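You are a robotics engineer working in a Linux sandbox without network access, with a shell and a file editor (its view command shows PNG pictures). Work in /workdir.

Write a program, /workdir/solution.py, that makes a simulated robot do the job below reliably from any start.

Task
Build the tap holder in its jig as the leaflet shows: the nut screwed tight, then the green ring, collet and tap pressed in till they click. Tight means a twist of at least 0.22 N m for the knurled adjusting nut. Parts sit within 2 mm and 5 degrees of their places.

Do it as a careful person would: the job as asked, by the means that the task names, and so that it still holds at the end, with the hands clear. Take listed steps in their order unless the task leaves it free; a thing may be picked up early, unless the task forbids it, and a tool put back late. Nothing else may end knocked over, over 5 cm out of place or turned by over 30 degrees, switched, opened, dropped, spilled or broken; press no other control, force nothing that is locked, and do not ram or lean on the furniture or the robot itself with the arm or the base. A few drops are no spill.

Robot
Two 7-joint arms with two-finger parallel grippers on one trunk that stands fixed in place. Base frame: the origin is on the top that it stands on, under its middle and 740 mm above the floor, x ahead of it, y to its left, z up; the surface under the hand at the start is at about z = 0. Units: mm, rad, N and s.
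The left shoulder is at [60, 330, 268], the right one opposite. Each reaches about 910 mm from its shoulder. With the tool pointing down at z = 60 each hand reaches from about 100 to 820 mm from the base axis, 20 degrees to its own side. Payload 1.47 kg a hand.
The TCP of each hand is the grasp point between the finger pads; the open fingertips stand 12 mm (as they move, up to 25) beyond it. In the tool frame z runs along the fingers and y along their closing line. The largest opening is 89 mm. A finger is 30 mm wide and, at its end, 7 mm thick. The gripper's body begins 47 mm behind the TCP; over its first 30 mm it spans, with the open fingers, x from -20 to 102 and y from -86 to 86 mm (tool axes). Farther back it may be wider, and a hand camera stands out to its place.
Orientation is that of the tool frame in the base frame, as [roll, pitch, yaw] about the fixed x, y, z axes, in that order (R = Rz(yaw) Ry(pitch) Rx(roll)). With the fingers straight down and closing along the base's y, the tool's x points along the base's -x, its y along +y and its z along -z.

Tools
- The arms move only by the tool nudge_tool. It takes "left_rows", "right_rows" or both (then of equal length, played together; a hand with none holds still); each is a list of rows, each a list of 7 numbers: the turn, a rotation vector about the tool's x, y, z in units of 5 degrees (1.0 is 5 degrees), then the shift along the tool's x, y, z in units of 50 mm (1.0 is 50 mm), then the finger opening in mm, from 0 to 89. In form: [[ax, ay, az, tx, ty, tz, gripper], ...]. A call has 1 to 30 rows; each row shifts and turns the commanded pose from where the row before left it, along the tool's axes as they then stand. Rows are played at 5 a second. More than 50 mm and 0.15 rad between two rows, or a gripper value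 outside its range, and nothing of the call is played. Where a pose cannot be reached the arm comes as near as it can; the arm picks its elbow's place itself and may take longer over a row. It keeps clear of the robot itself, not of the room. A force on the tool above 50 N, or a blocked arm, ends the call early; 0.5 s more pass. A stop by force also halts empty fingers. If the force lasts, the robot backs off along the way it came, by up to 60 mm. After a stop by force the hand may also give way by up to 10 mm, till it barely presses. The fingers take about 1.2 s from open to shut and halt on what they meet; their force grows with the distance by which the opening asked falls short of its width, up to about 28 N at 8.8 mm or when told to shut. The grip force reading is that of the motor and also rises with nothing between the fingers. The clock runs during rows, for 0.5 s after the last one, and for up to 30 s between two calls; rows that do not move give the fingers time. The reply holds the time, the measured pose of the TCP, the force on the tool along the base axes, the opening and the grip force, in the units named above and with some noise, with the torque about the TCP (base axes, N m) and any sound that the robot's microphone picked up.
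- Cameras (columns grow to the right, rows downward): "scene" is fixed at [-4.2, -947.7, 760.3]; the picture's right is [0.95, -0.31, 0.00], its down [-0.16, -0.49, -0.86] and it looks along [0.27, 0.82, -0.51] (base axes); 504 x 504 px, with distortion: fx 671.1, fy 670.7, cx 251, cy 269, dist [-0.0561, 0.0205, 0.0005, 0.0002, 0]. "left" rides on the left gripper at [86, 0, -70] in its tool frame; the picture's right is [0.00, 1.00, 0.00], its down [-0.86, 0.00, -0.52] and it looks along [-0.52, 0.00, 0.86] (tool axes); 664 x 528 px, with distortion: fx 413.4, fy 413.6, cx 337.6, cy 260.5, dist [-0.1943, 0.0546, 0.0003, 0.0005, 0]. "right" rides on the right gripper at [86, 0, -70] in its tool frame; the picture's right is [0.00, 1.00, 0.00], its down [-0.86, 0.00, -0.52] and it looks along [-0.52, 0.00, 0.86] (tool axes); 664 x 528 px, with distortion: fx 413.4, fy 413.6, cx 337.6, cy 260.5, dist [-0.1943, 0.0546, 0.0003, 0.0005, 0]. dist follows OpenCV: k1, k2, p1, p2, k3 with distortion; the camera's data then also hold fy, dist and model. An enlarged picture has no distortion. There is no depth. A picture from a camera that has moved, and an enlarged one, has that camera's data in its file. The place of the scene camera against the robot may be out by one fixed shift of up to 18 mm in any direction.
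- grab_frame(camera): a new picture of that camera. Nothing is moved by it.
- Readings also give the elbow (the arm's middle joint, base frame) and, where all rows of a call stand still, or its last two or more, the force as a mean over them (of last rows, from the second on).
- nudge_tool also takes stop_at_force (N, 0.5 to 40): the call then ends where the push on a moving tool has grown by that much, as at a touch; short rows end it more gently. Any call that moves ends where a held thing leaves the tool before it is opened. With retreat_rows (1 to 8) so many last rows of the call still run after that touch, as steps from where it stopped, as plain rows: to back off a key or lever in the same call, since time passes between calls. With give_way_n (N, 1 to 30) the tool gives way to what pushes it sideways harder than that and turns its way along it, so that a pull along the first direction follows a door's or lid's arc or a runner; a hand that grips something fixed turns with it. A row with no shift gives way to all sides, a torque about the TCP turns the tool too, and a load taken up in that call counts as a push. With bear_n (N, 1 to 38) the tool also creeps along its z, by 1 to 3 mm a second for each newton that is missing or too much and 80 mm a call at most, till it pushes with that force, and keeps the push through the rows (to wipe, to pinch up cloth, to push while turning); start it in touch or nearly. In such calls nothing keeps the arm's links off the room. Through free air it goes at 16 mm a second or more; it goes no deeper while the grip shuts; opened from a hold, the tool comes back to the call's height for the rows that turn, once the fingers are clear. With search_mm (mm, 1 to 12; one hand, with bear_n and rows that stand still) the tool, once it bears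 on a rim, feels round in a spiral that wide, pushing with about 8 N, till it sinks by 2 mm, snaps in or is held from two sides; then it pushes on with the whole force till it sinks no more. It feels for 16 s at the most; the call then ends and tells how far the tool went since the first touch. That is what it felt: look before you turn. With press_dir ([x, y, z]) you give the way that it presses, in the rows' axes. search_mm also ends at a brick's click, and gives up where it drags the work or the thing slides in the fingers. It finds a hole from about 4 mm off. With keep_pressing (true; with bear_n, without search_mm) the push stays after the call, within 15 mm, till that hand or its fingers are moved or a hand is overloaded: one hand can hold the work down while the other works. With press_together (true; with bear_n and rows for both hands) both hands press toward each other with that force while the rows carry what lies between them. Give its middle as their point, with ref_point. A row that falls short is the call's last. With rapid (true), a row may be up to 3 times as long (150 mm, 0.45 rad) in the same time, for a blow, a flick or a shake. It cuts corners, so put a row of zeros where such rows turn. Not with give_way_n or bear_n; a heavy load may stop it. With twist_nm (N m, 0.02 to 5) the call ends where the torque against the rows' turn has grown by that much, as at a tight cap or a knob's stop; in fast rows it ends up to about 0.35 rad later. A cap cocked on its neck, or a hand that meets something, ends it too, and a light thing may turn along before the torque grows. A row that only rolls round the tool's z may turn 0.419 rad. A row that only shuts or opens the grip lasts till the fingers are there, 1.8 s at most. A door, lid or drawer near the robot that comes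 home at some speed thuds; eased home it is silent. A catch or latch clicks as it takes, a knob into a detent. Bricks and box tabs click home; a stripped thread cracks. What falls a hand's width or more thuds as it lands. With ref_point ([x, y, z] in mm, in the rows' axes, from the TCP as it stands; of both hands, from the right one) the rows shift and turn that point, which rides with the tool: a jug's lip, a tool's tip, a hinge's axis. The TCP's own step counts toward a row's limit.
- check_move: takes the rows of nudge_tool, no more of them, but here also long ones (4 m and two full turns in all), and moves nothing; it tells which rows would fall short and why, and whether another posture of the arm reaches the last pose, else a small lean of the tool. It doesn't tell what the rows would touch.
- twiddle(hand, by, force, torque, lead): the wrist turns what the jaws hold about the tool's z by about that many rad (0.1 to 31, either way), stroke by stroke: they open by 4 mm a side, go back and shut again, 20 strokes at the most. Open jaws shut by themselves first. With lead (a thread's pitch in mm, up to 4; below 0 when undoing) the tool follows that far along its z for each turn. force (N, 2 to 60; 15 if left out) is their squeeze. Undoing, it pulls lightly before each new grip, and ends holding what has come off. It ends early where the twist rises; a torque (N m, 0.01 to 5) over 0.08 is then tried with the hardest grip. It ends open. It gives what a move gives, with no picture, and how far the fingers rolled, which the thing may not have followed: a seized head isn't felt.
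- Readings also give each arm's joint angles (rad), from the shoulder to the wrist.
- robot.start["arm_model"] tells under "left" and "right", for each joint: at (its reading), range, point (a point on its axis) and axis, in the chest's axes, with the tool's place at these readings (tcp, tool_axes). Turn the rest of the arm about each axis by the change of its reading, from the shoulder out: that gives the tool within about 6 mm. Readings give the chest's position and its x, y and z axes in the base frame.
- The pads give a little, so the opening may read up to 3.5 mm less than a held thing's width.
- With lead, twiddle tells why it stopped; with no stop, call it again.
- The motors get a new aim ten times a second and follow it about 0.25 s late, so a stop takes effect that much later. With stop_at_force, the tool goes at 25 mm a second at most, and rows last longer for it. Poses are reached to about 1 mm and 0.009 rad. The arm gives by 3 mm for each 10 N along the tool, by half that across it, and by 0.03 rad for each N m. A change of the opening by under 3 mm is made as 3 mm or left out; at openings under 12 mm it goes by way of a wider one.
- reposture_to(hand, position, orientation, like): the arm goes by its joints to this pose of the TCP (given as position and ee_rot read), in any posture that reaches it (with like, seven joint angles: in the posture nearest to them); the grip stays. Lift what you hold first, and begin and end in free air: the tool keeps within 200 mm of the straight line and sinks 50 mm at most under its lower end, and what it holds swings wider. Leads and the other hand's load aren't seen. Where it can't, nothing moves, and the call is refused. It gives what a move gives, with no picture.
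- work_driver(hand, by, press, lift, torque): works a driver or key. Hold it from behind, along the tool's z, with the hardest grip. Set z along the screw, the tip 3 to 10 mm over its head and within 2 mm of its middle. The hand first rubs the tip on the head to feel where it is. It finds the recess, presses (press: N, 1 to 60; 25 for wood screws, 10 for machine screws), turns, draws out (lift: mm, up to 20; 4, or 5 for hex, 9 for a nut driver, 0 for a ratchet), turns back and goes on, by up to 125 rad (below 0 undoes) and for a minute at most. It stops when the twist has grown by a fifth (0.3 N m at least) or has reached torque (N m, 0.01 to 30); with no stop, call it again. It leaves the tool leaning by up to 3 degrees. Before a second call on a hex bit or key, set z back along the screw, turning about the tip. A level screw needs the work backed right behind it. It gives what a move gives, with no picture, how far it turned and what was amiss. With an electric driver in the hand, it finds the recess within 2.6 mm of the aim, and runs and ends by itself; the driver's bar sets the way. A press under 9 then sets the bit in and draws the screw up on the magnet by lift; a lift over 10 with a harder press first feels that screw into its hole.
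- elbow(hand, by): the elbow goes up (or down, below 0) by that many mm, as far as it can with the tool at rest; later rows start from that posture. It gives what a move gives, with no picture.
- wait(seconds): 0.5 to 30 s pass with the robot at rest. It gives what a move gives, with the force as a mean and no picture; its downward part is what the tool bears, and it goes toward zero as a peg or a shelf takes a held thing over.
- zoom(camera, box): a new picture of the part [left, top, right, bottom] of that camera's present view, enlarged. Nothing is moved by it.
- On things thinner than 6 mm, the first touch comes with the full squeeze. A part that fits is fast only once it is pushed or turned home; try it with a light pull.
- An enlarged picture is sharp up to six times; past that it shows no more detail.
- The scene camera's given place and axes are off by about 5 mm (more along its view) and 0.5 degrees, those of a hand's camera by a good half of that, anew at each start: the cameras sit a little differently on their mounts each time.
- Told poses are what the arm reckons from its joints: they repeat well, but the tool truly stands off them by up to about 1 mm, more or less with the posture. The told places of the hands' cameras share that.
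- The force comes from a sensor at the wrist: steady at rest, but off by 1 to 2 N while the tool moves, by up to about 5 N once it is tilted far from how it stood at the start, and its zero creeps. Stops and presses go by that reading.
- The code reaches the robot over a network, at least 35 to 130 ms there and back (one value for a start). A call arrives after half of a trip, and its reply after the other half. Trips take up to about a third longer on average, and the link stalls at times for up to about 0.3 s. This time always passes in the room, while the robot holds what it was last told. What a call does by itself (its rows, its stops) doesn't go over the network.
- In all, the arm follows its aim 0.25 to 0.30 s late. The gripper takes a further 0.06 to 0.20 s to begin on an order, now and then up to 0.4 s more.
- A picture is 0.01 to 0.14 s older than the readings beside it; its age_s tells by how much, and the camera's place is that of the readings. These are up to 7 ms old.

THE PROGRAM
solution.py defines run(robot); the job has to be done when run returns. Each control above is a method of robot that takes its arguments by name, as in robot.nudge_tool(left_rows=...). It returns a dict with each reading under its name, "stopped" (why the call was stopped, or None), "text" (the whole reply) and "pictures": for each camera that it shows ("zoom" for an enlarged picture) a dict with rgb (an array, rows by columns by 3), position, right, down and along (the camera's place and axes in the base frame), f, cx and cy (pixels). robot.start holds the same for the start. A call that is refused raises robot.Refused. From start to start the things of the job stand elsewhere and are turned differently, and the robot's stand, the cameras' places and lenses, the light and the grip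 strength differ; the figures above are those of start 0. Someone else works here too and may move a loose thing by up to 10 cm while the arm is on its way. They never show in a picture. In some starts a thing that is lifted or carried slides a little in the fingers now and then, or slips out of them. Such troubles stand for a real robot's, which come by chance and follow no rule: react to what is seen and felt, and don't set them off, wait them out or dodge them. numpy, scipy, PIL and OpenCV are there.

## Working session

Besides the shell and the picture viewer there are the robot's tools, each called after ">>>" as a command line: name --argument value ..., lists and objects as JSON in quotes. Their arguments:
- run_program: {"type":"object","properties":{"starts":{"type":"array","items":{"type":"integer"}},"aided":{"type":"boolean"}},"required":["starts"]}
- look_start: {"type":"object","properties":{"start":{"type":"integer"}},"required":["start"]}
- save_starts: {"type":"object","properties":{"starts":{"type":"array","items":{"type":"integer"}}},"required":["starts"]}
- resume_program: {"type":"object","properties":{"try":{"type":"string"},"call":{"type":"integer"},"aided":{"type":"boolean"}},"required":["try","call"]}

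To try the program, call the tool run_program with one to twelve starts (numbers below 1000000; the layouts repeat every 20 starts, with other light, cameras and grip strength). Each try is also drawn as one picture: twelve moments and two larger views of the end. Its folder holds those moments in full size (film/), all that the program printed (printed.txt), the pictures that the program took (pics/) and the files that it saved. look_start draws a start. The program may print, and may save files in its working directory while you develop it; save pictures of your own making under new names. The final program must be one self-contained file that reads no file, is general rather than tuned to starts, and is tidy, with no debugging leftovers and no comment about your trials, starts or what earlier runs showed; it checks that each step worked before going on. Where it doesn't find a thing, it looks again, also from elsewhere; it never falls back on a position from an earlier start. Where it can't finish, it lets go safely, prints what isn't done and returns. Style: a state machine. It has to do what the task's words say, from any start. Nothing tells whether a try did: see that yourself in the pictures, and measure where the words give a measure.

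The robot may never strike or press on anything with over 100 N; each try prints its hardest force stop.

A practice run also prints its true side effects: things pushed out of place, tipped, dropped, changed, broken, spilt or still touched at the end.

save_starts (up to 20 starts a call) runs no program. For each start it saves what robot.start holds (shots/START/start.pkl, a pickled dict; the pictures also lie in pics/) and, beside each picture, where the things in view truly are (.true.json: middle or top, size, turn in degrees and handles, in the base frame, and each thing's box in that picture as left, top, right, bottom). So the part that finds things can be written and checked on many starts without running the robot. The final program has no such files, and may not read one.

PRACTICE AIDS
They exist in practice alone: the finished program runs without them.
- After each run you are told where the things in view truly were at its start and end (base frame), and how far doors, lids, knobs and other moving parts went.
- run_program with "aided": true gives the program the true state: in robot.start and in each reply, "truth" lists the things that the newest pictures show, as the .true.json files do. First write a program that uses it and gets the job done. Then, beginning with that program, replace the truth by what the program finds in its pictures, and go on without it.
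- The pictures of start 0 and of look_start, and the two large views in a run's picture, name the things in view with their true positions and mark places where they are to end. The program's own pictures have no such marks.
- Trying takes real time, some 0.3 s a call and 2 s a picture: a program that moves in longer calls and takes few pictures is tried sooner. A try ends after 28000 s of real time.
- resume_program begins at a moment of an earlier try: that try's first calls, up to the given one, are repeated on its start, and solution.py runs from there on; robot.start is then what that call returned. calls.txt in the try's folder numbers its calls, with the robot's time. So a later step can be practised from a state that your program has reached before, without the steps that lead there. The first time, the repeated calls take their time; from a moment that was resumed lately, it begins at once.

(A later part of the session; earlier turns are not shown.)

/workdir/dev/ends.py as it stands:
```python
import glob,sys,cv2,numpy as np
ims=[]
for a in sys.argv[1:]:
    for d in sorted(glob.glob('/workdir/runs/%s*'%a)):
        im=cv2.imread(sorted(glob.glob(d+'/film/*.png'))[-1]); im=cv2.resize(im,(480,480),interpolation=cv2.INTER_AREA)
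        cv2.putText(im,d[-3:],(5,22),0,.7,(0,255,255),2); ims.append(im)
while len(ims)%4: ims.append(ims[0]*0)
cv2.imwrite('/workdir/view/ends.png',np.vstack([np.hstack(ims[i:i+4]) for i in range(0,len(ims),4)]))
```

>>> run_program --starts '[401,403,412,413,414,415]' --aided false

```text
start 401: the program ran to its end; ended at 1121 s after 634 calls; force stops 0; side effects: none; picture: runs/059_start401/film.png
truly, at the start (base frame, mm): holder body middle [217.0, -25.0, 48.0], turned -139.0 degrees; friction disc middle [329.0, 234.0, 22.0], turned -79.0 degrees; drive ring middle [269.0, 145.0, 25.0], turned -79.0 degrees; friction disc middle [254.0, 219.0, 22.0], turned -79.0 degrees; pressure plate middle [327.0, -231.0, 23.0], turned -89.0 degrees; wave spring middle [343.0, 159.0, 23.0], turned -79.0 degrees; wave spring middle [328.0, -307.0, 23.0], turned -89.0 degrees; slip washer middle [358.0, 85.0, 22.0], turned -79.0 degrees; knurled adjusting nut middle [326.0, -156.0, 26.0], turned -89.0 degrees; size ring middle [352.0, -403.0, 5.0], turned -80.0 degrees; tap collet middle [204.0, -352.0, 11.0], turned 116.0 degrees; machine tap middle [404.0, -306.0, 53.0], turned -89.0 degrees; leaflet middle [616.0, -5.0, 133.0], turned -90.0 degrees; tap box middle [670.0, -470.0, 11.0], turned -86.0 degrees; tap box middle [715.0, -480.0, 11.0], turned -93.0 degrees; fittings board middle [365.0, -231.0, 16.0], turned -89.0 degrees
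truly, at the end (base frame, mm): holder body middle [350.0, -50.0, 63.0], turned -89.0 degrees; friction disc middle [351.0, -50.0, 55.0], turned -50.0 degrees; drive ring middle [350.0, -50.0, 61.0], turned -50.0 degrees; pressure plate middle [350.0, -50.0, 72.0], turned -117.0 degrees; wave spring middle [351.0, -51.0, 77.0], turned -51.0 degrees; wave spring middle [350.0, -51.0, 82.0], turned -62.0 degrees; slip washer middle [350.0, -51.0, 86.0], turned -52.0 degrees; knurled adjusting nut middle [350.0, -50.0, 94.0], turned 10.0 degrees; size ring middle [350.0, -50.0, 106.0], turned -51.0 degrees; tap collet middle [350.0, -50.0, 109.0], turned 89.0 degrees; machine tap middle [350.0, -50.0, 140.0], turned -61.0 degrees
the holder body is home (+0.2 mm)
the friction disc is home (-0.1 mm)
the drive ring is home (-0.2 mm)
the friction disc is home (-0.4 mm)
the pressure plate is home (-0.2 mm)
the wave spring is home (-0.2 mm)
the wave spring is home (-0.2 mm)
the slip washer is home (-0.2 mm)
the adjusting nut is home (-0.6 mm)
the green ring is home (-0.1 mm)
the collet is home (+0.1 mm)
the tap is home (-0.2 mm)
the tap holder is built

start 403: the program ran to its end; ended at 1082 s after 626 calls; force stops 0; side effects: none; picture: runs/059_start403/film.png
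truly, at the start (base frame, mm): holder body middle [168.0, 168.0, 48.0], turned -26.0 degrees; friction disc middle [431.0, 375.0, 22.0], turned -90.0 degrees; drive ring middle [355.0, 299.0, 25.0], turned -90.0 degrees; friction disc middle [355.0, 375.0, 22.0], turned -90.0 degrees; pressure plate middle [231.0, -191.0, 23.0], turned -75.0 degrees; wave spring middle [431.0, 299.0, 23.0], turned -90.0 degrees; wave spring middle [251.0, -264.0, 23.0], turned -75.0 degrees; slip washer middle [430.0, 223.0, 22.0], turned -90.0 degrees; knurled adjusting nut middle [212.0, -117.0, 26.0], turned -75.0 degrees; size ring middle [227.0, 47.0, 5.0], turned -85.0 degrees; tap collet middle [256.0, -72.0, 21.0], turned 151.0 degrees; machine tap middle [324.0, -245.0, 53.0], turned -75.0 degrees; ring board middle [393.0, 299.0, 13.0], turned -90.0 degrees; leaflet middle [635.0, 170.0, 133.0], turned -77.0 degrees; fittings board middle [268.0, -181.0, 16.0], turned -75.0 degrees
truly, at the end (base frame, mm): holder body middle [350.0, 50.0, 63.0], turned -90.0 degrees; friction disc middle [350.0, 49.0, 68.0], turned -62.0 degrees; drive ring middle [351.0, 50.0, 61.0], turned -119.0 degrees; friction disc middle [350.0, 50.0, 55.0], turned -117.0 degrees; pressure plate middle [351.0, 50.0, 72.0], turned -47.0 degrees; wave spring middle [351.0, 50.0, 77.0], turned -119.0 degrees; wave spring middle [351.0, 50.0, 82.0], turned -48.0 degrees; slip washer middle [351.0, 50.0, 86.0], turned -64.0 degrees; knurled adjusting nut middle [350.0, 50.0, 94.0], turned -54.0 degrees; size ring middle [350.0, 50.0, 106.0], turned -43.0 degrees; tap collet middle [350.0, 50.0, 109.0], turned 136.0 degrees; machine tap middle [350.0, 50.0, 140.0], turned -47.0 degrees
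the holder body is home (-0.3 mm)
the friction disc is home (+0.1 mm)
the drive ring is home (-0.5 mm)
the friction disc is home (-0.4 mm)
the pressure plate is home (-0.6 mm)
the wave spring is home (-0.4 mm)
the wave spring is home (-0.7 mm)
the slip washer is home (-0.3 mm)
the adjusting nut is home (-0.8 mm)
the green ring didn't go in
the green ring is home (-0.1 mm)
the collet is home (-0.1 mm)
the tap is home (-0.5 mm)
the tap holder is built

start 412: the program ran to its end; ended at 1103 s after 653 calls; force stops 0; side effects: none; picture: runs/059_start412/film.png
truly, at the start (base frame, mm): holder body middle [234.0, -136.0, 48.0], turned -149.0 degrees; friction disc middle [232.0, 185.0, 22.0], turned -78.0 degrees; drive ring middle [173.0, 96.0, 25.0], turned -78.0 degrees; friction disc middle [158.0, 170.0, 22.0], turned -78.0 degrees; pressure plate middle [440.0, -330.0, 23.0], turned -91.0 degrees; wave spring middle [247.0, 111.0, 23.0], turned -78.0 degrees; wave spring middle [438.0, -406.0, 23.0], turned -91.0 degrees; slip washer middle [263.0, 37.0, 22.0], turned -78.0 degrees; knurled adjusting nut middle [441.0, -254.0, 26.0], turned -91.0 degrees; size ring middle [338.0, -234.0, 5.0], turned -132.0 degrees; tap collet middle [350.0, -151.0, 20.0], turned -91.0 degrees; machine tap middle [514.0, -407.0, 53.0], turned -91.0 degrees; leaflet middle [567.0, 67.0, 133.0], turned -106.0 degrees; fittings board middle [478.0, -330.0, 16.0], turned -91.0 degrees; ring board middle [210.0, 103.0, 13.0], turned -78.0 degrees
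truly, at the end (base frame, mm): holder body middle [350.0, -100.0, 63.0], turned -90.0 degrees; friction disc middle [351.0, -100.0, 55.0], turned -107.0 degrees; drive ring middle [350.0, -100.0, 61.0], turned -107.0 degrees; pressure plate middle [350.0, -100.0, 72.0], turned -63.0 degrees; wave spring middle [350.0, -100.0, 77.0], turned -106.0 degrees; wave spring middle [351.0, -100.0, 82.0], turned -64.0 degrees; slip washer middle [350.0, -100.0, 86.0], turned -52.0 degrees; knurled adjusting nut middle [350.0, -100.0, 94.0], turned -126.0 degrees; size ring middle [350.0, -100.0, 106.0], turned -105.0 degrees; tap collet middle [350.0, -100.0, 109.0], turned -49.0 degrees; machine tap middle [350.0, -100.0, 140.0], turned -63.0 degrees
the holder body is home (+0.4 mm)
the friction disc is home (+0.1 mm)
the drive ring is home (-0.3 mm)
the friction disc is home (-0.2 mm)
the pressure plate is home (+0.5 mm)
the wave spring is home (-0.4 mm)
the wave spring is home (+0.2 mm)
the slip washer is home (-0.3 mm)
the adjusting nut is home (-0.1 mm)
the green ring is home (+0.6 mm)
the collet is home (+0.7 mm)
the tap is home (+0.5 mm)
the tap holder is built

start 413: the program ran to its end; ended at 1141 s after 616 calls; force stops 0; side effects: none; picture: runs/059_start413/film.png
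truly, at the start (base frame, mm): holder body middle [151.0, 111.0, 48.0], turned 1.0 degrees; friction disc middle [419.0, 219.0, 22.0], turned -96.0 degrees; drive ring middle [336.0, 151.0, 25.0], turned -96.0 degrees; friction disc middle [343.0, 227.0, 22.0], turned -96.0 degrees; pressure plate middle [207.0, -209.0, 23.0], turned -63.0 degrees; wave spring middle [411.0, 144.0, 23.0], turned -96.0 degrees; wave spring middle [241.0, -277.0, 23.0], turned -63.0 degrees; slip washer middle [404.0, 68.0, 22.0], turned -96.0 degrees; knurled adjusting nut middle [172.0, -141.0, 26.0], turned -63.0 degrees; size ring middle [219.0, -75.0, 15.0], turned -37.0 degrees; tap collet middle [206.0, -369.0, 11.0], turned -153.0 degrees; machine tap middle [309.0, -242.0, 53.0], turned -63.0 degrees; ring board middle [373.0, 147.0, 13.0], turned -96.0 degrees; fittings board middle [240.0, -192.0, 16.0], turned -63.0 degrees; leaflet middle [585.0, -55.0, 133.0], turned -93.0 degrees; tap box middle [670.0, -470.0, 11.0], turned -86.0 degrees
truly, at the end (base frame, mm): holder body middle [350.0, -50.0, 63.0], turned -89.0 degrees; friction disc middle [350.0, -50.0, 68.0], turned -123.0 degrees; drive ring middle [350.0, -50.0, 61.0], turned -67.0 degrees; friction disc middle [350.0, -50.0, 55.0], turned -124.0 degrees; pressure plate middle [351.0, -50.0, 72.0], turned -35.0 degrees; wave spring middle [350.0, -50.0, 77.0], turned -68.0 degrees; wave spring middle [351.0, -50.0, 82.0], turned -6.0 degrees; slip washer middle [350.0, -50.0, 86.0], turned -124.0 degrees; knurled adjusting nut middle [350.0, -50.0, 94.0], turned -49.0 degrees; size ring middle [350.0, -50.0, 106.0], turned -9.0 degrees; tap collet middle [350.0, -50.0, 109.0], turned -147.0 degrees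; machine tap middle [350.0, -50.0, 140.0], turned -36.0 degrees
the holder body is home (-0.2 mm)
the friction disc is home (-0.3 mm)
the drive ring is home (-0.4 mm)
the friction disc is home (-0.6 mm)
the pressure plate is home (-0.4 mm)
the wave spring is home (-0.5 mm)
the wave spring is home (-0.2 mm)
the slip washer is home (-0.5 mm)
the adjusting nut is home (-0.7 mm)
the green ring is home (-0.0 mm)
the collet seems to have moved
the collet isn't where it seemed to be
the collet is home (-0.1 mm)
the tap is home (-0.1 mm)
the tap holder is built

start 414: the program ran to its end; ended at 1140 s after 640 calls; force stops 0; side effects: none; picture: runs/059_start414/film.png
truly, at the start (base frame, mm): holder body middle [204.0, 376.0, 48.0], turned 49.0 degrees; friction disc middle [328.0, 226.0, 22.0], turned -111.0 degrees; drive ring middle [229.0, 183.0, 25.0], turned -111.0 degrees; friction disc middle [257.0, 254.0, 22.0], turned -111.0 degrees; pressure plate middle [231.0, -211.0, 23.0], turned -111.0 degrees; wave spring middle [300.0, 155.0, 23.0], turned -111.0 degrees; wave spring middle [204.0, -282.0, 23.0], turned -111.0 degrees; slip washer middle [272.0, 85.0, 22.0], turned -111.0 degrees; knurled adjusting nut middle [257.0, -140.0, 26.0], turned -111.0 degrees; size ring middle [370.0, -149.0, 13.0], turned 55.0 degrees; tap collet middle [329.0, -320.0, 11.0], turned -149.0 degrees; machine tap middle [275.0, -309.0, 53.0], turned -111.0 degrees; leaflet middle [633.0, 16.0, 133.0], turned -87.0 degrees; ring board middle [265.0, 169.0, 13.0], turned -111.0 degrees; fittings board middle [266.0, -225.0, 16.0], turned -111.0 degrees
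truly, at the end (base frame, mm): holder body middle [350.0, 0.0, 63.0], turned -89.0 degrees; friction disc middle [351.0, 0.0, 55.0], turned 177.0 degrees; drive ring middle [350.0, -1.0, 61.0], turned -139.0 degrees; friction disc middle [350.0, -1.0, 68.0], turned -136.0 degrees; pressure plate middle [350.0, 0.0, 72.0], turned -82.0 degrees; wave spring middle [350.0, -1.0, 77.0], turned -83.0 degrees; wave spring middle [351.0, -1.0, 82.0], turned -83.0 degrees; slip washer middle [351.0, -1.0, 86.0], turned -84.0 degrees; knurled adjusting nut middle [350.0, 0.0, 94.0], turned -149.0 degrees; size ring middle [350.0, 0.0, 106.0], turned 78.0 degrees; tap collet middle [350.0, 0.0, 109.0], turned -31.0 degrees; machine tap middle [350.0, 0.0, 140.0], turned -113.0 degrees
the holder body is home (-0.3 mm)
the friction disc didn't go in
the friction disc didn't go in
the friction disc didn't go in
the friction disc is home (-0.3 mm)
the drive ring is home (-0.5 mm)
the friction disc is home (-0.5 mm)
the pressure plate is home (-0.2 mm)
the wave spring is home (-0.4 mm)
the wave spring is home (-0.3 mm)
the slip washer is home (-0.5 mm)
the adjusting nut is home (-0.4 mm)
the green ring is home (-0.2 mm)
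the collet is home (+0.2 mm)
the tap is home (-0.1 mm)
the tap holder is built

start 415: the program ran to its end; ended at 1176 s after 664 calls; force stops 0; side effects: none; picture: runs/059_start415/film.png
truly, at the start (base frame, mm): holder body middle [216.0, 149.0, 48.0], turned -48.0 degrees; friction disc middle [387.0, 322.0, 22.0], turned -78.0 degrees; drive ring middle [328.0, 232.0, 25.0], turned -78.0 degrees; friction disc middle [312.0, 306.0, 22.0], turned -78.0 degrees; pressure plate middle [235.0, -246.0, 23.0], turned -66.0 degrees; wave spring middle [402.0, 248.0, 23.0], turned -78.0 degrees; wave spring middle [266.0, -316.0, 23.0], turned -66.0 degrees; slip washer middle [418.0, 173.0, 22.0], turned -78.0 degrees; knurled adjusting nut middle [204.0, -177.0, 26.0], turned -66.0 degrees; size ring middle [470.0, -283.0, 5.0], turned -75.0 degrees; tap collet middle [284.0, -79.0, 10.0], turned -108.0 degrees; machine tap middle [336.0, -285.0, 53.0], turned -66.0 degrees; fittings board middle [270.0, -231.0, 16.0], turned -66.0 degrees; ring board middle [365.0, 240.0, 13.0], turned -78.0 degrees; leaflet middle [627.0, 139.0, 133.0], turned -91.0 degrees
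truly, at the end (base frame, mm): holder body middle [350.0, 0.0, 63.0], turned -89.0 degrees; friction disc middle [350.0, 0.0, 68.0], turned -50.0 degrees; drive ring middle [351.0, 0.0, 61.0], turned -50.0 degrees; friction disc middle [350.0, -1.0, 55.0], turned -105.0 degrees; pressure plate middle [351.0, 0.0, 72.0], turned -38.0 degrees; wave spring middle [350.0, 0.0, 77.0], turned -50.0 degrees; wave spring middle [351.0, 0.0, 82.0], turned -8.0 degrees; slip washer middle [351.0, 0.0, 86.0], turned -51.0 degrees; knurled adjusting nut middle [350.0, 0.0, 94.0], turned -55.0 degrees; size ring middle [350.0, 0.0, 106.0], turned -48.0 degrees; tap collet middle [350.0, 0.0, 109.0], turned -171.0 degrees; machine tap middle [350.0, 0.0, 140.0], turned -38.0 degrees
the holder body is home (-0.3 mm)
the friction disc is home (-0.2 mm)
the drive ring is home (-0.4 mm)
the friction disc is home (-0.4 mm)
the pressure plate is home (-0.4 mm)
the wave spring is home (-0.3 mm)
the wave spring is home (-0.5 mm)
the slip washer is home (-0.6 mm)
the adjusting nut is home (-0.9 mm)
the green ring is home (-0.2 mm)
the collet is home (+0.0 mm)
the tap is home (-0.4 mm)
the tap holder is built
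```

>>> run_program --starts '[416,417,418,419,420,422]' --aided false

```text
start 416: the program ran to its end; ended at 1137 s after 654 calls; force stops 0; side effects: none; picture: runs/060_start416/film.png
truly, at the start (base frame, mm): holder body middle [247.0, 388.0, 48.0], turned 75.0 degrees; friction disc middle [340.0, 274.0, 22.0], turned -82.0 degrees; drive ring middle [275.0, 189.0, 25.0], turned -82.0 degrees; friction disc middle [265.0, 264.0, 22.0], turned -82.0 degrees; pressure plate middle [184.0, -177.0, 23.0], turned -95.0 degrees; wave spring middle [351.0, 199.0, 23.0], turned -82.0 degrees; wave spring middle [178.0, -253.0, 23.0], turned -95.0 degrees; slip washer middle [361.0, 124.0, 22.0], turned -82.0 degrees; knurled adjusting nut middle [190.0, -102.0, 26.0], turned -95.0 degrees; size ring middle [244.0, -312.0, 10.0], turned -151.0 degrees; tap collet middle [456.0, -15.0, 11.0], turned 149.0 degrees; machine tap middle [254.0, -259.0, 53.0], turned -95.0 degrees; ring board middle [313.0, 194.0, 13.0], turned -82.0 degrees; leaflet middle [639.0, 90.0, 133.0], turned -92.0 degrees; fittings board middle [222.0, -180.0, 16.0], turned -95.0 degrees
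truly, at the end (base frame, mm): holder body middle [350.0, 0.0, 63.0], turned 90.0 degrees; friction disc middle [350.0, 0.0, 55.0], turned -109.0 degrees; drive ring middle [350.0, 0.0, 61.0], turned -109.0 degrees; friction disc middle [350.0, 0.0, 68.0], turned -109.0 degrees; pressure plate middle [350.0, -1.0, 72.0], turned -66.0 degrees; wave spring middle [350.0, 0.0, 77.0], turned -108.0 degrees; wave spring middle [350.0, 0.0, 82.0], turned -65.0 degrees; slip washer middle [351.0, 0.0, 86.0], turned -55.0 degrees; knurled adjusting nut middle [350.0, 0.0, 94.0], turned -52.0 degrees; size ring middle [350.0, 0.0, 106.0], turned -178.0 degrees; tap collet middle [350.0, 0.0, 109.0], turned 78.0 degrees; machine tap middle [350.0, 0.0, 140.0], turned -69.0 degrees
the holder body is home (-0.2 mm)
the friction disc is home (-0.3 mm)
the drive ring is home (-0.7 mm)
the friction disc is home (-0.6 mm)
the pressure plate is home (-0.1 mm)
the wave spring is home (-0.6 mm)
the wave spring is home (-0.3 mm)
the slip washer is home (-0.6 mm)
the adjusting nut is home (-0.5 mm)
the green ring is home (-0.1 mm)
the collet is home (+0.1 mm)
the tap is home (+0.0 mm)
the tap holder is built

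start 417: the program ran to its end; ended at 1143 s after 657 calls; force stops 0; side effects: none; picture: runs/060_start417/film.png
truly, at the start (base frame, mm): holder body middle [121.0, 189.0, 48.0], turned -66.0 degrees; friction disc middle [377.0, 302.0, 22.0], turned -77.0 degrees; drive ring middle [320.0, 210.0, 25.0], turned -77.0 degrees; friction disc middle [303.0, 284.0, 22.0], turned -77.0 degrees; pressure plate middle [389.0, -251.0, 23.0], turned -94.0 degrees; wave spring middle [394.0, 228.0, 23.0], turned -77.0 degrees; wave spring middle [384.0, -327.0, 23.0], turned -94.0 degrees; slip washer middle [412.0, 154.0, 22.0], turned -77.0 degrees; knurled adjusting nut middle [394.0, -175.0, 26.0], turned -94.0 degrees; size ring middle [392.0, -47.0, 15.0], turned 58.0 degrees; tap collet middle [453.0, -18.0, 11.0], turned 131.0 degrees; machine tap middle [460.0, -332.0, 53.0], turned -94.0 degrees; fittings board middle [427.0, -254.0, 16.0], turned -94.0 degrees; ring board middle [357.0, 219.0, 13.0], turned -77.0 degrees; leaflet middle [630.0, 139.0, 133.0], turned -88.0 degrees; tap box middle [670.0, -420.0, 11.0], turned -86.0 degrees
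truly, at the end (base frame, mm): holder body middle [350.0, 1.0, 63.0], turned -89.0 degrees; friction disc middle [350.0, 0.0, 68.0], turned -103.0 degrees; drive ring middle [350.0, 0.0, 61.0], turned -48.0 degrees; friction disc middle [351.0, 0.0, 55.0], turned -19.0 degrees; pressure plate middle [350.0, 1.0, 72.0], turned -123.0 degrees; wave spring middle [350.0, 0.0, 77.0], turned -103.0 degrees; slip washer middle [350.0, 0.0, 86.0], turned -49.0 degrees; knurled adjusting nut middle [350.0, 1.0, 94.0], turned 35.0 degrees; size ring middle [350.0, 1.0, 106.0], turned 91.0 degrees; tap collet middle [350.0, 1.0, 109.0], turned 120.0 degrees; machine tap middle [350.0, 1.0, 140.0], turned -66.0 degrees
the holder body is home (+0.1 mm)
the friction disc is home (+0.2 mm)
the drive ring is home (-0.3 mm)
the friction disc is home (-0.3 mm)
grasp: the part left the fingers
the pressure plate is home (-0.6 mm)
the wave spring is home (-0.1 mm)
the wave spring is home (-0.5 mm)
the slip washer is home (-0.2 mm)
the adjusting nut is home (-0.7 mm)
the green ring is home (-0.1 mm)
the collet is home (-0.2 mm)
the tap is home (-0.5 mm)
the tap holder is built

start 418: the program ran to its end; ended at 1123 s after 659 calls; force stops 0; side effects: none; picture: runs/060_start418/film.png
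truly, at the start (base frame, mm): holder body middle [236.0, -39.0, 48.0], turned 10.0 degrees; friction disc middle [322.0, 326.0, 22.0], turned -76.0 degrees; drive ring middle [266.0, 234.0, 25.0], turned -76.0 degrees; friction disc middle [248.0, 308.0, 22.0], turned -76.0 degrees; pressure plate middle [238.0, -216.0, 23.0], turned -82.0 degrees; wave spring middle [340.0, 252.0, 23.0], turned -76.0 degrees; wave spring middle [248.0, -291.0, 23.0], turned -82.0 degrees; slip washer middle [358.0, 178.0, 22.0], turned -76.0 degrees; knurled adjusting nut middle [228.0, -140.0, 26.0], turned -82.0 degrees; size ring middle [363.0, -265.0, 13.0], turned -169.0 degrees; tap collet middle [324.0, -338.0, 11.0], turned 28.0 degrees; machine tap middle [324.0, -281.0, 53.0], turned -82.0 degrees; leaflet middle [628.0, 111.0, 133.0], turned -95.0 degrees; ring board middle [303.0, 243.0, 13.0], turned -76.0 degrees; fittings board middle [276.0, -210.0, 16.0], turned -82.0 degrees
truly, at the end (base frame, mm): holder body middle [350.0, 0.0, 63.0], turned -90.0 degrees; friction disc middle [351.0, 0.0, 68.0], turned -104.0 degrees; drive ring middle [350.0, 0.0, 61.0], turned -104.0 degrees; pressure plate middle [351.0, 1.0, 72.0], turned -54.0 degrees; wave spring middle [350.0, 0.0, 77.0], turned -48.0 degrees; slip washer middle [351.0, 0.0, 86.0], turned -104.0 degrees; knurled adjusting nut middle [350.0, 0.0, 94.0], turned -153.0 degrees; size ring middle [350.0, 0.0, 106.0], turned -100.0 degrees; tap collet middle [350.0, 0.0, 109.0], turned -30.0 degrees; machine tap middle [350.0, 0.0, 140.0], turned -55.0 degrees
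the holder body is home (-0.3 mm)
the friction disc is home (+0.2 mm)
the drive ring is home (-0.1 mm)
the friction disc is home (+0.1 mm)
the pressure plate is home (-0.5 mm)
the wave spring is home (-0.2 mm)
the wave spring is home (-0.4 mm)
the slip washer is home (-0.1 mm)
the adjusting nut is home (-0.7 mm)
the green ring seems to have moved
the green ring isn't where it seemed to be
the green ring didn't go in
the green ring is home (-0.1 mm)
the collet is home (-0.1 mm)
the tap is home (-0.4 mm)
the tap holder is built

start 419: the program ran to its end; ended at 1188 s after 668 calls; force stops 0; side effects: none; picture: runs/060_start419/film.png
truly, at the start (base frame, mm): holder body middle [142.0, 171.0, 48.0], turned 67.0 degrees; friction disc middle [324.0, 395.0, 22.0], turned -78.0 degrees; drive ring middle [266.0, 304.0, 25.0], turned -78.0 degrees; friction disc middle [250.0, 378.0, 22.0], turned -78.0 degrees; pressure plate middle [255.0, -188.0, 23.0], turned -86.0 degrees; wave spring middle [340.0, 320.0, 23.0], turned -78.0 degrees; wave spring middle [261.0, -263.0, 23.0], turned -86.0 degrees; slip washer middle [357.0, 246.0, 22.0], turned -78.0 degrees; knurled adjusting nut middle [249.0, -112.0, 26.0], turned -86.0 degrees; size ring middle [390.0, -12.0, 5.0], turned -147.0 degrees; tap collet middle [175.0, -37.0, 11.0], turned 146.0 degrees; machine tap middle [336.0, -258.0, 53.0], turned -86.0 degrees; leaflet middle [548.0, 205.0, 133.0], turned -86.0 degrees; ring board middle [303.0, 312.0, 13.0], turned -78.0 degrees; fittings board middle [293.0, -185.0, 16.0], turned -86.0 degrees; tap box middle [620.0, -370.0, 11.0], turned -86.0 degrees
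truly, at the end (base frame, mm): holder body middle [300.0, 50.0, 63.0], turned 91.0 degrees; friction disc middle [300.0, 49.0, 68.0], turned -105.0 degrees; drive ring middle [300.0, 50.0, 61.0], turned -105.0 degrees; friction disc middle [301.0, 49.0, 55.0], turned -106.0 degrees; pressure plate middle [300.0, 49.0, 72.0], turned -57.0 degrees; wave spring middle [300.0, 49.0, 77.0], turned -106.0 degrees; slip washer middle [300.0, 49.0, 86.0], turned -50.0 degrees; knurled adjusting nut middle [300.0, 50.0, 94.0], turned -47.0 degrees; size ring middle [300.0, 50.0, 106.0], turned -123.0 degrees; tap collet middle [300.0, 50.0, 109.0], turned 117.0 degrees; machine tap middle [300.0, 50.0, 140.0], turned -58.0 degrees
the holder body is home (-0.1 mm)
the friction disc is home (+0.1 mm)
the drive ring is home (-0.1 mm)
the friction disc is home (-0.0 mm)
the pressure plate is home (-0.6 mm)
the wave spring is home (-0.2 mm)
the wave spring is home (-1.1 mm)
the slip washer is home (-0.3 mm)
the adjusting nut is home (-1.3 mm)
the fingers missed the green ring
the green ring isn't where it seemed to be
the green ring is home (-0.1 mm)
the collet is home (-0.8 mm)
the tap is home (-1.0 mm)
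the tap holder is built

start 420: the program ran to its end; ended at 1250 s after 700 calls; force stops 0; side effects: none; picture: runs/060_start420/film.png
truly, at the start (base frame, mm): holder body middle [489.0, 120.0, 24.0], turned 89.0 degrees; friction disc middle [293.0, 355.0, 22.0], turned -83.0 degrees; drive ring middle [227.0, 270.0, 25.0], turned -83.0 degrees; friction disc middle [218.0, 346.0, 22.0], turned -83.0 degrees; pressure plate middle [297.0, -139.0, 23.0], turned -111.0 degrees; wave spring middle [302.0, 279.0, 23.0], turned -83.0 degrees; wave spring middle [271.0, -210.0, 23.0], turned -111.0 degrees; slip washer middle [311.0, 204.0, 22.0], turned -83.0 degrees; knurled adjusting nut middle [324.0, -68.0, 26.0], turned -111.0 degrees; size ring middle [294.0, 59.0, 11.0], turned 108.0 degrees; tap collet middle [358.0, -205.0, 21.0], turned 9.0 degrees; machine tap middle [342.0, -237.0, 53.0], turned -111.0 degrees; leaflet middle [596.0, 279.0, 133.0], turned -78.0 degrees; fittings board middle [333.0, -153.0, 16.0], turned -111.0 degrees; ring board middle [265.0, 275.0, 13.0], turned -83.0 degrees
truly, at the end (base frame, mm): holder body middle [350.0, 100.0, 63.0], turned -89.0 degrees; friction disc middle [350.0, 99.0, 55.0], turned -110.0 degrees; drive ring middle [350.0, 99.0, 61.0], turned -108.0 degrees; friction disc middle [350.0, 99.0, 68.0], turned -110.0 degrees; pressure plate middle [350.0, 99.0, 72.0], turned -82.0 degrees; wave spring middle [351.0, 100.0, 77.0], turned -110.0 degrees; wave spring middle [350.0, 100.0, 82.0], turned -80.0 degrees; slip washer middle [350.0, 99.0, 86.0], turned -111.0 degrees; knurled adjusting nut middle [350.0, 100.0, 94.0], turned 23.0 degrees; size ring middle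 [350.0, 100.0, 106.0], turned 167.0 degrees; tap collet middle [350.0, 100.0, 109.0], turned 105.0 degrees; machine tap middle [350.0, 100.0, 140.0], turned -139.0 degrees
the holder body is home (-0.6 mm)
the friction disc is home (-0.8 mm)
the drive ring is home (-0.7 mm)
the friction disc is home (-0.8 mm)
the pressure plate is home (-0.5 mm)
the wave spring is home (-0.9 mm)
the wave spring is home (-0.5 mm)
the slip washer is home (-0.7 mm)
the adjusting nut is home (-0.4 mm)
the green ring is home (-0.6 mm)
the collet isn't where it seemed to be
the collet is home (-0.1 mm)
the tap is home (-0.3 mm)
the tap holder is built

start 422: the program ran to its end; ended at 1024 s after 586 calls; force stops 0; side effects: none; picture: runs/060_start422/film.png
truly, at the start (base frame, mm): holder body middle [137.0, 107.0, 48.0], turned 16.0 degrees; friction disc middle [328.0, 233.0, 22.0], turned -78.0 degrees; drive ring middle [269.0, 144.0, 25.0], turned -78.0 degrees; friction disc middle [254.0, 218.0, 22.0], turned -78.0 degrees; pressure plate middle [201.0, -319.0, 23.0], turned -93.0 degrees; wave spring middle [343.0, 159.0, 23.0], turned -78.0 degrees; wave spring middle [198.0, -395.0, 23.0], turned -93.0 degrees; slip washer middle [359.0, 85.0, 22.0], turned -78.0 degrees; knurled adjusting nut middle [205.0, -243.0, 26.0], turned -93.0 degrees; size ring middle [393.0, -122.0, 5.0], turned 61.0 degrees; tap collet middle [303.0, -431.0, 20.0], turned 131.0 degrees; machine tap middle [274.0, -398.0, 53.0], turned -93.0 degrees; leaflet middle [540.0, -76.0, 133.0], turned -91.0 degrees; ring board middle [306.0, 151.0, 13.0], turned -78.0 degrees; fittings board middle [239.0, -321.0, 16.0], turned -93.0 degrees
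truly, at the end (base frame, mm): holder body middle [300.0, -100.0, 63.0], turned -89.0 degrees; friction disc middle [300.0, -100.0, 68.0], turned -106.0 degrees; drive ring middle [300.0, -100.0, 61.0], turned -50.0 degrees; friction disc middle [300.0, -99.0, 55.0], turned -105.0 degrees; pressure plate middle [300.0, -100.0, 72.0], turned -64.0 degrees; wave spring middle [300.0, -100.0, 77.0], turned -106.0 degrees; wave spring middle [300.0, -99.0, 82.0], turned -65.0 degrees; slip washer middle [300.0, -100.0, 86.0], turned -51.0 degrees; knurled adjusting nut middle [300.0, -100.0, 94.0], turned -110.0 degrees; size ring middle [300.0, -100.0, 106.0], turned 33.0 degrees; tap collet middle [300.0, -100.0, 109.0], turned 112.0 degrees; machine tap middle [300.0, -100.0, 140.0], turned -64.0 degrees
the holder body is home (-0.5 mm)
the friction disc is home (-0.3 mm)
the drive ring is home (-0.8 mm)
the friction disc is home (-0.6 mm)
the pressure plate is home (-0.1 mm)
the wave spring is home (-0.5 mm)
the wave spring is home (-0.1 mm)
the slip washer is home (-0.4 mm)
the adjusting nut is home (-0.5 mm)
the green ring is home (+0.2 mm)
the collet is home (+0.5 mm)
the tap is home (-0.2 mm)
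the tap holder is built
```

```bash
cd /workdir && for d in runs/059_* runs/060_*; do cmp -s $d/solution.py solution.py && echo -n "same " || echo -n "DIFFERS "; done; echo; sed -i 's/im=cv2.resize(im,(480,480)/h,w=im.shape[:2]; im=im[:,(w-h)\/\/2:(w+h)\/\/2]; im=cv2.resize(im,(480,480)/' dev/ends.py && python3 dev/ends.py 059 060; grep -v "is home\|is built" runs/059_*/printed.txt runs/060_*/printed.txt; grep -c "open(\|truth\|pickle" solution.py
```

```text
same same same same same same same same same same same same 
runs/059_start403/printed.txt:the green ring didn't go in
runs/059_start413/printed.txt:the collet seems to have moved
runs/059_start413/printed.txt:the collet isn't where it seemed to be
runs/059_start414/printed.txt:the friction disc didn't go in
runs/059_start414/printed.txt:the friction disc didn't go in
runs/059_start414/printed.txt:the friction disc didn't go in
runs/060_start417/printed.txt:grasp: the part left the fingers
runs/060_start418/printed.txt:the green ring seems to have moved
runs/060_start418/printed.txt:the green ring isn't where it seemed to be
runs/060_start418/printed.txt:the green ring didn't go in
runs/060_start419/printed.txt:the fingers missed the green ring
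runs/060_start419/printed.txt:the green ring isn't where it seemed to be
runs/060_start420/printed.txt:the collet isn't where it seemed to be
0
```

View /workdir/view/ends.png

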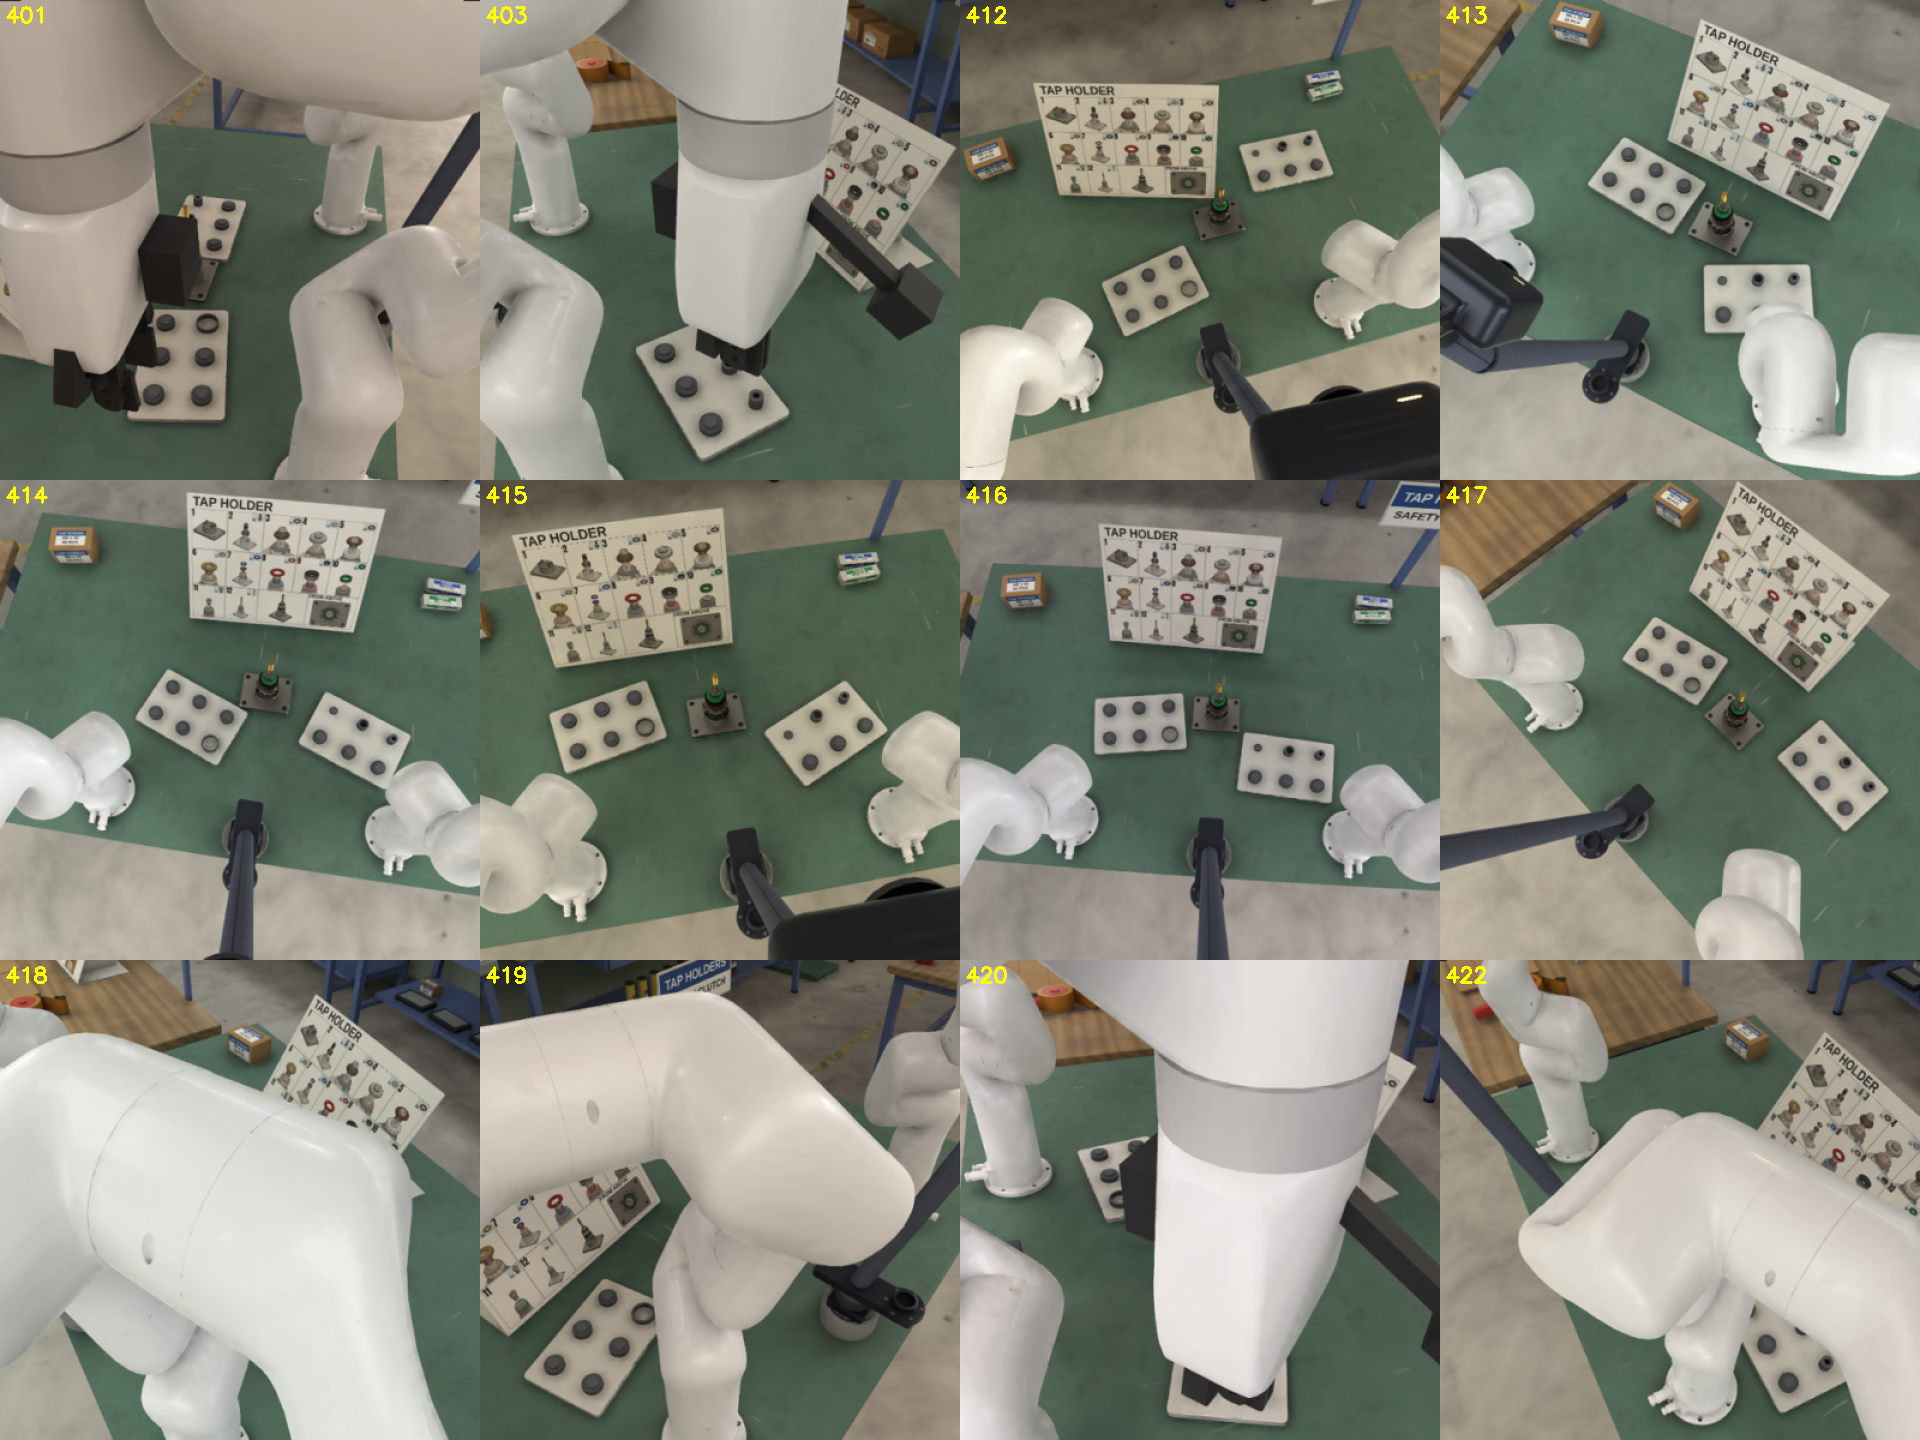

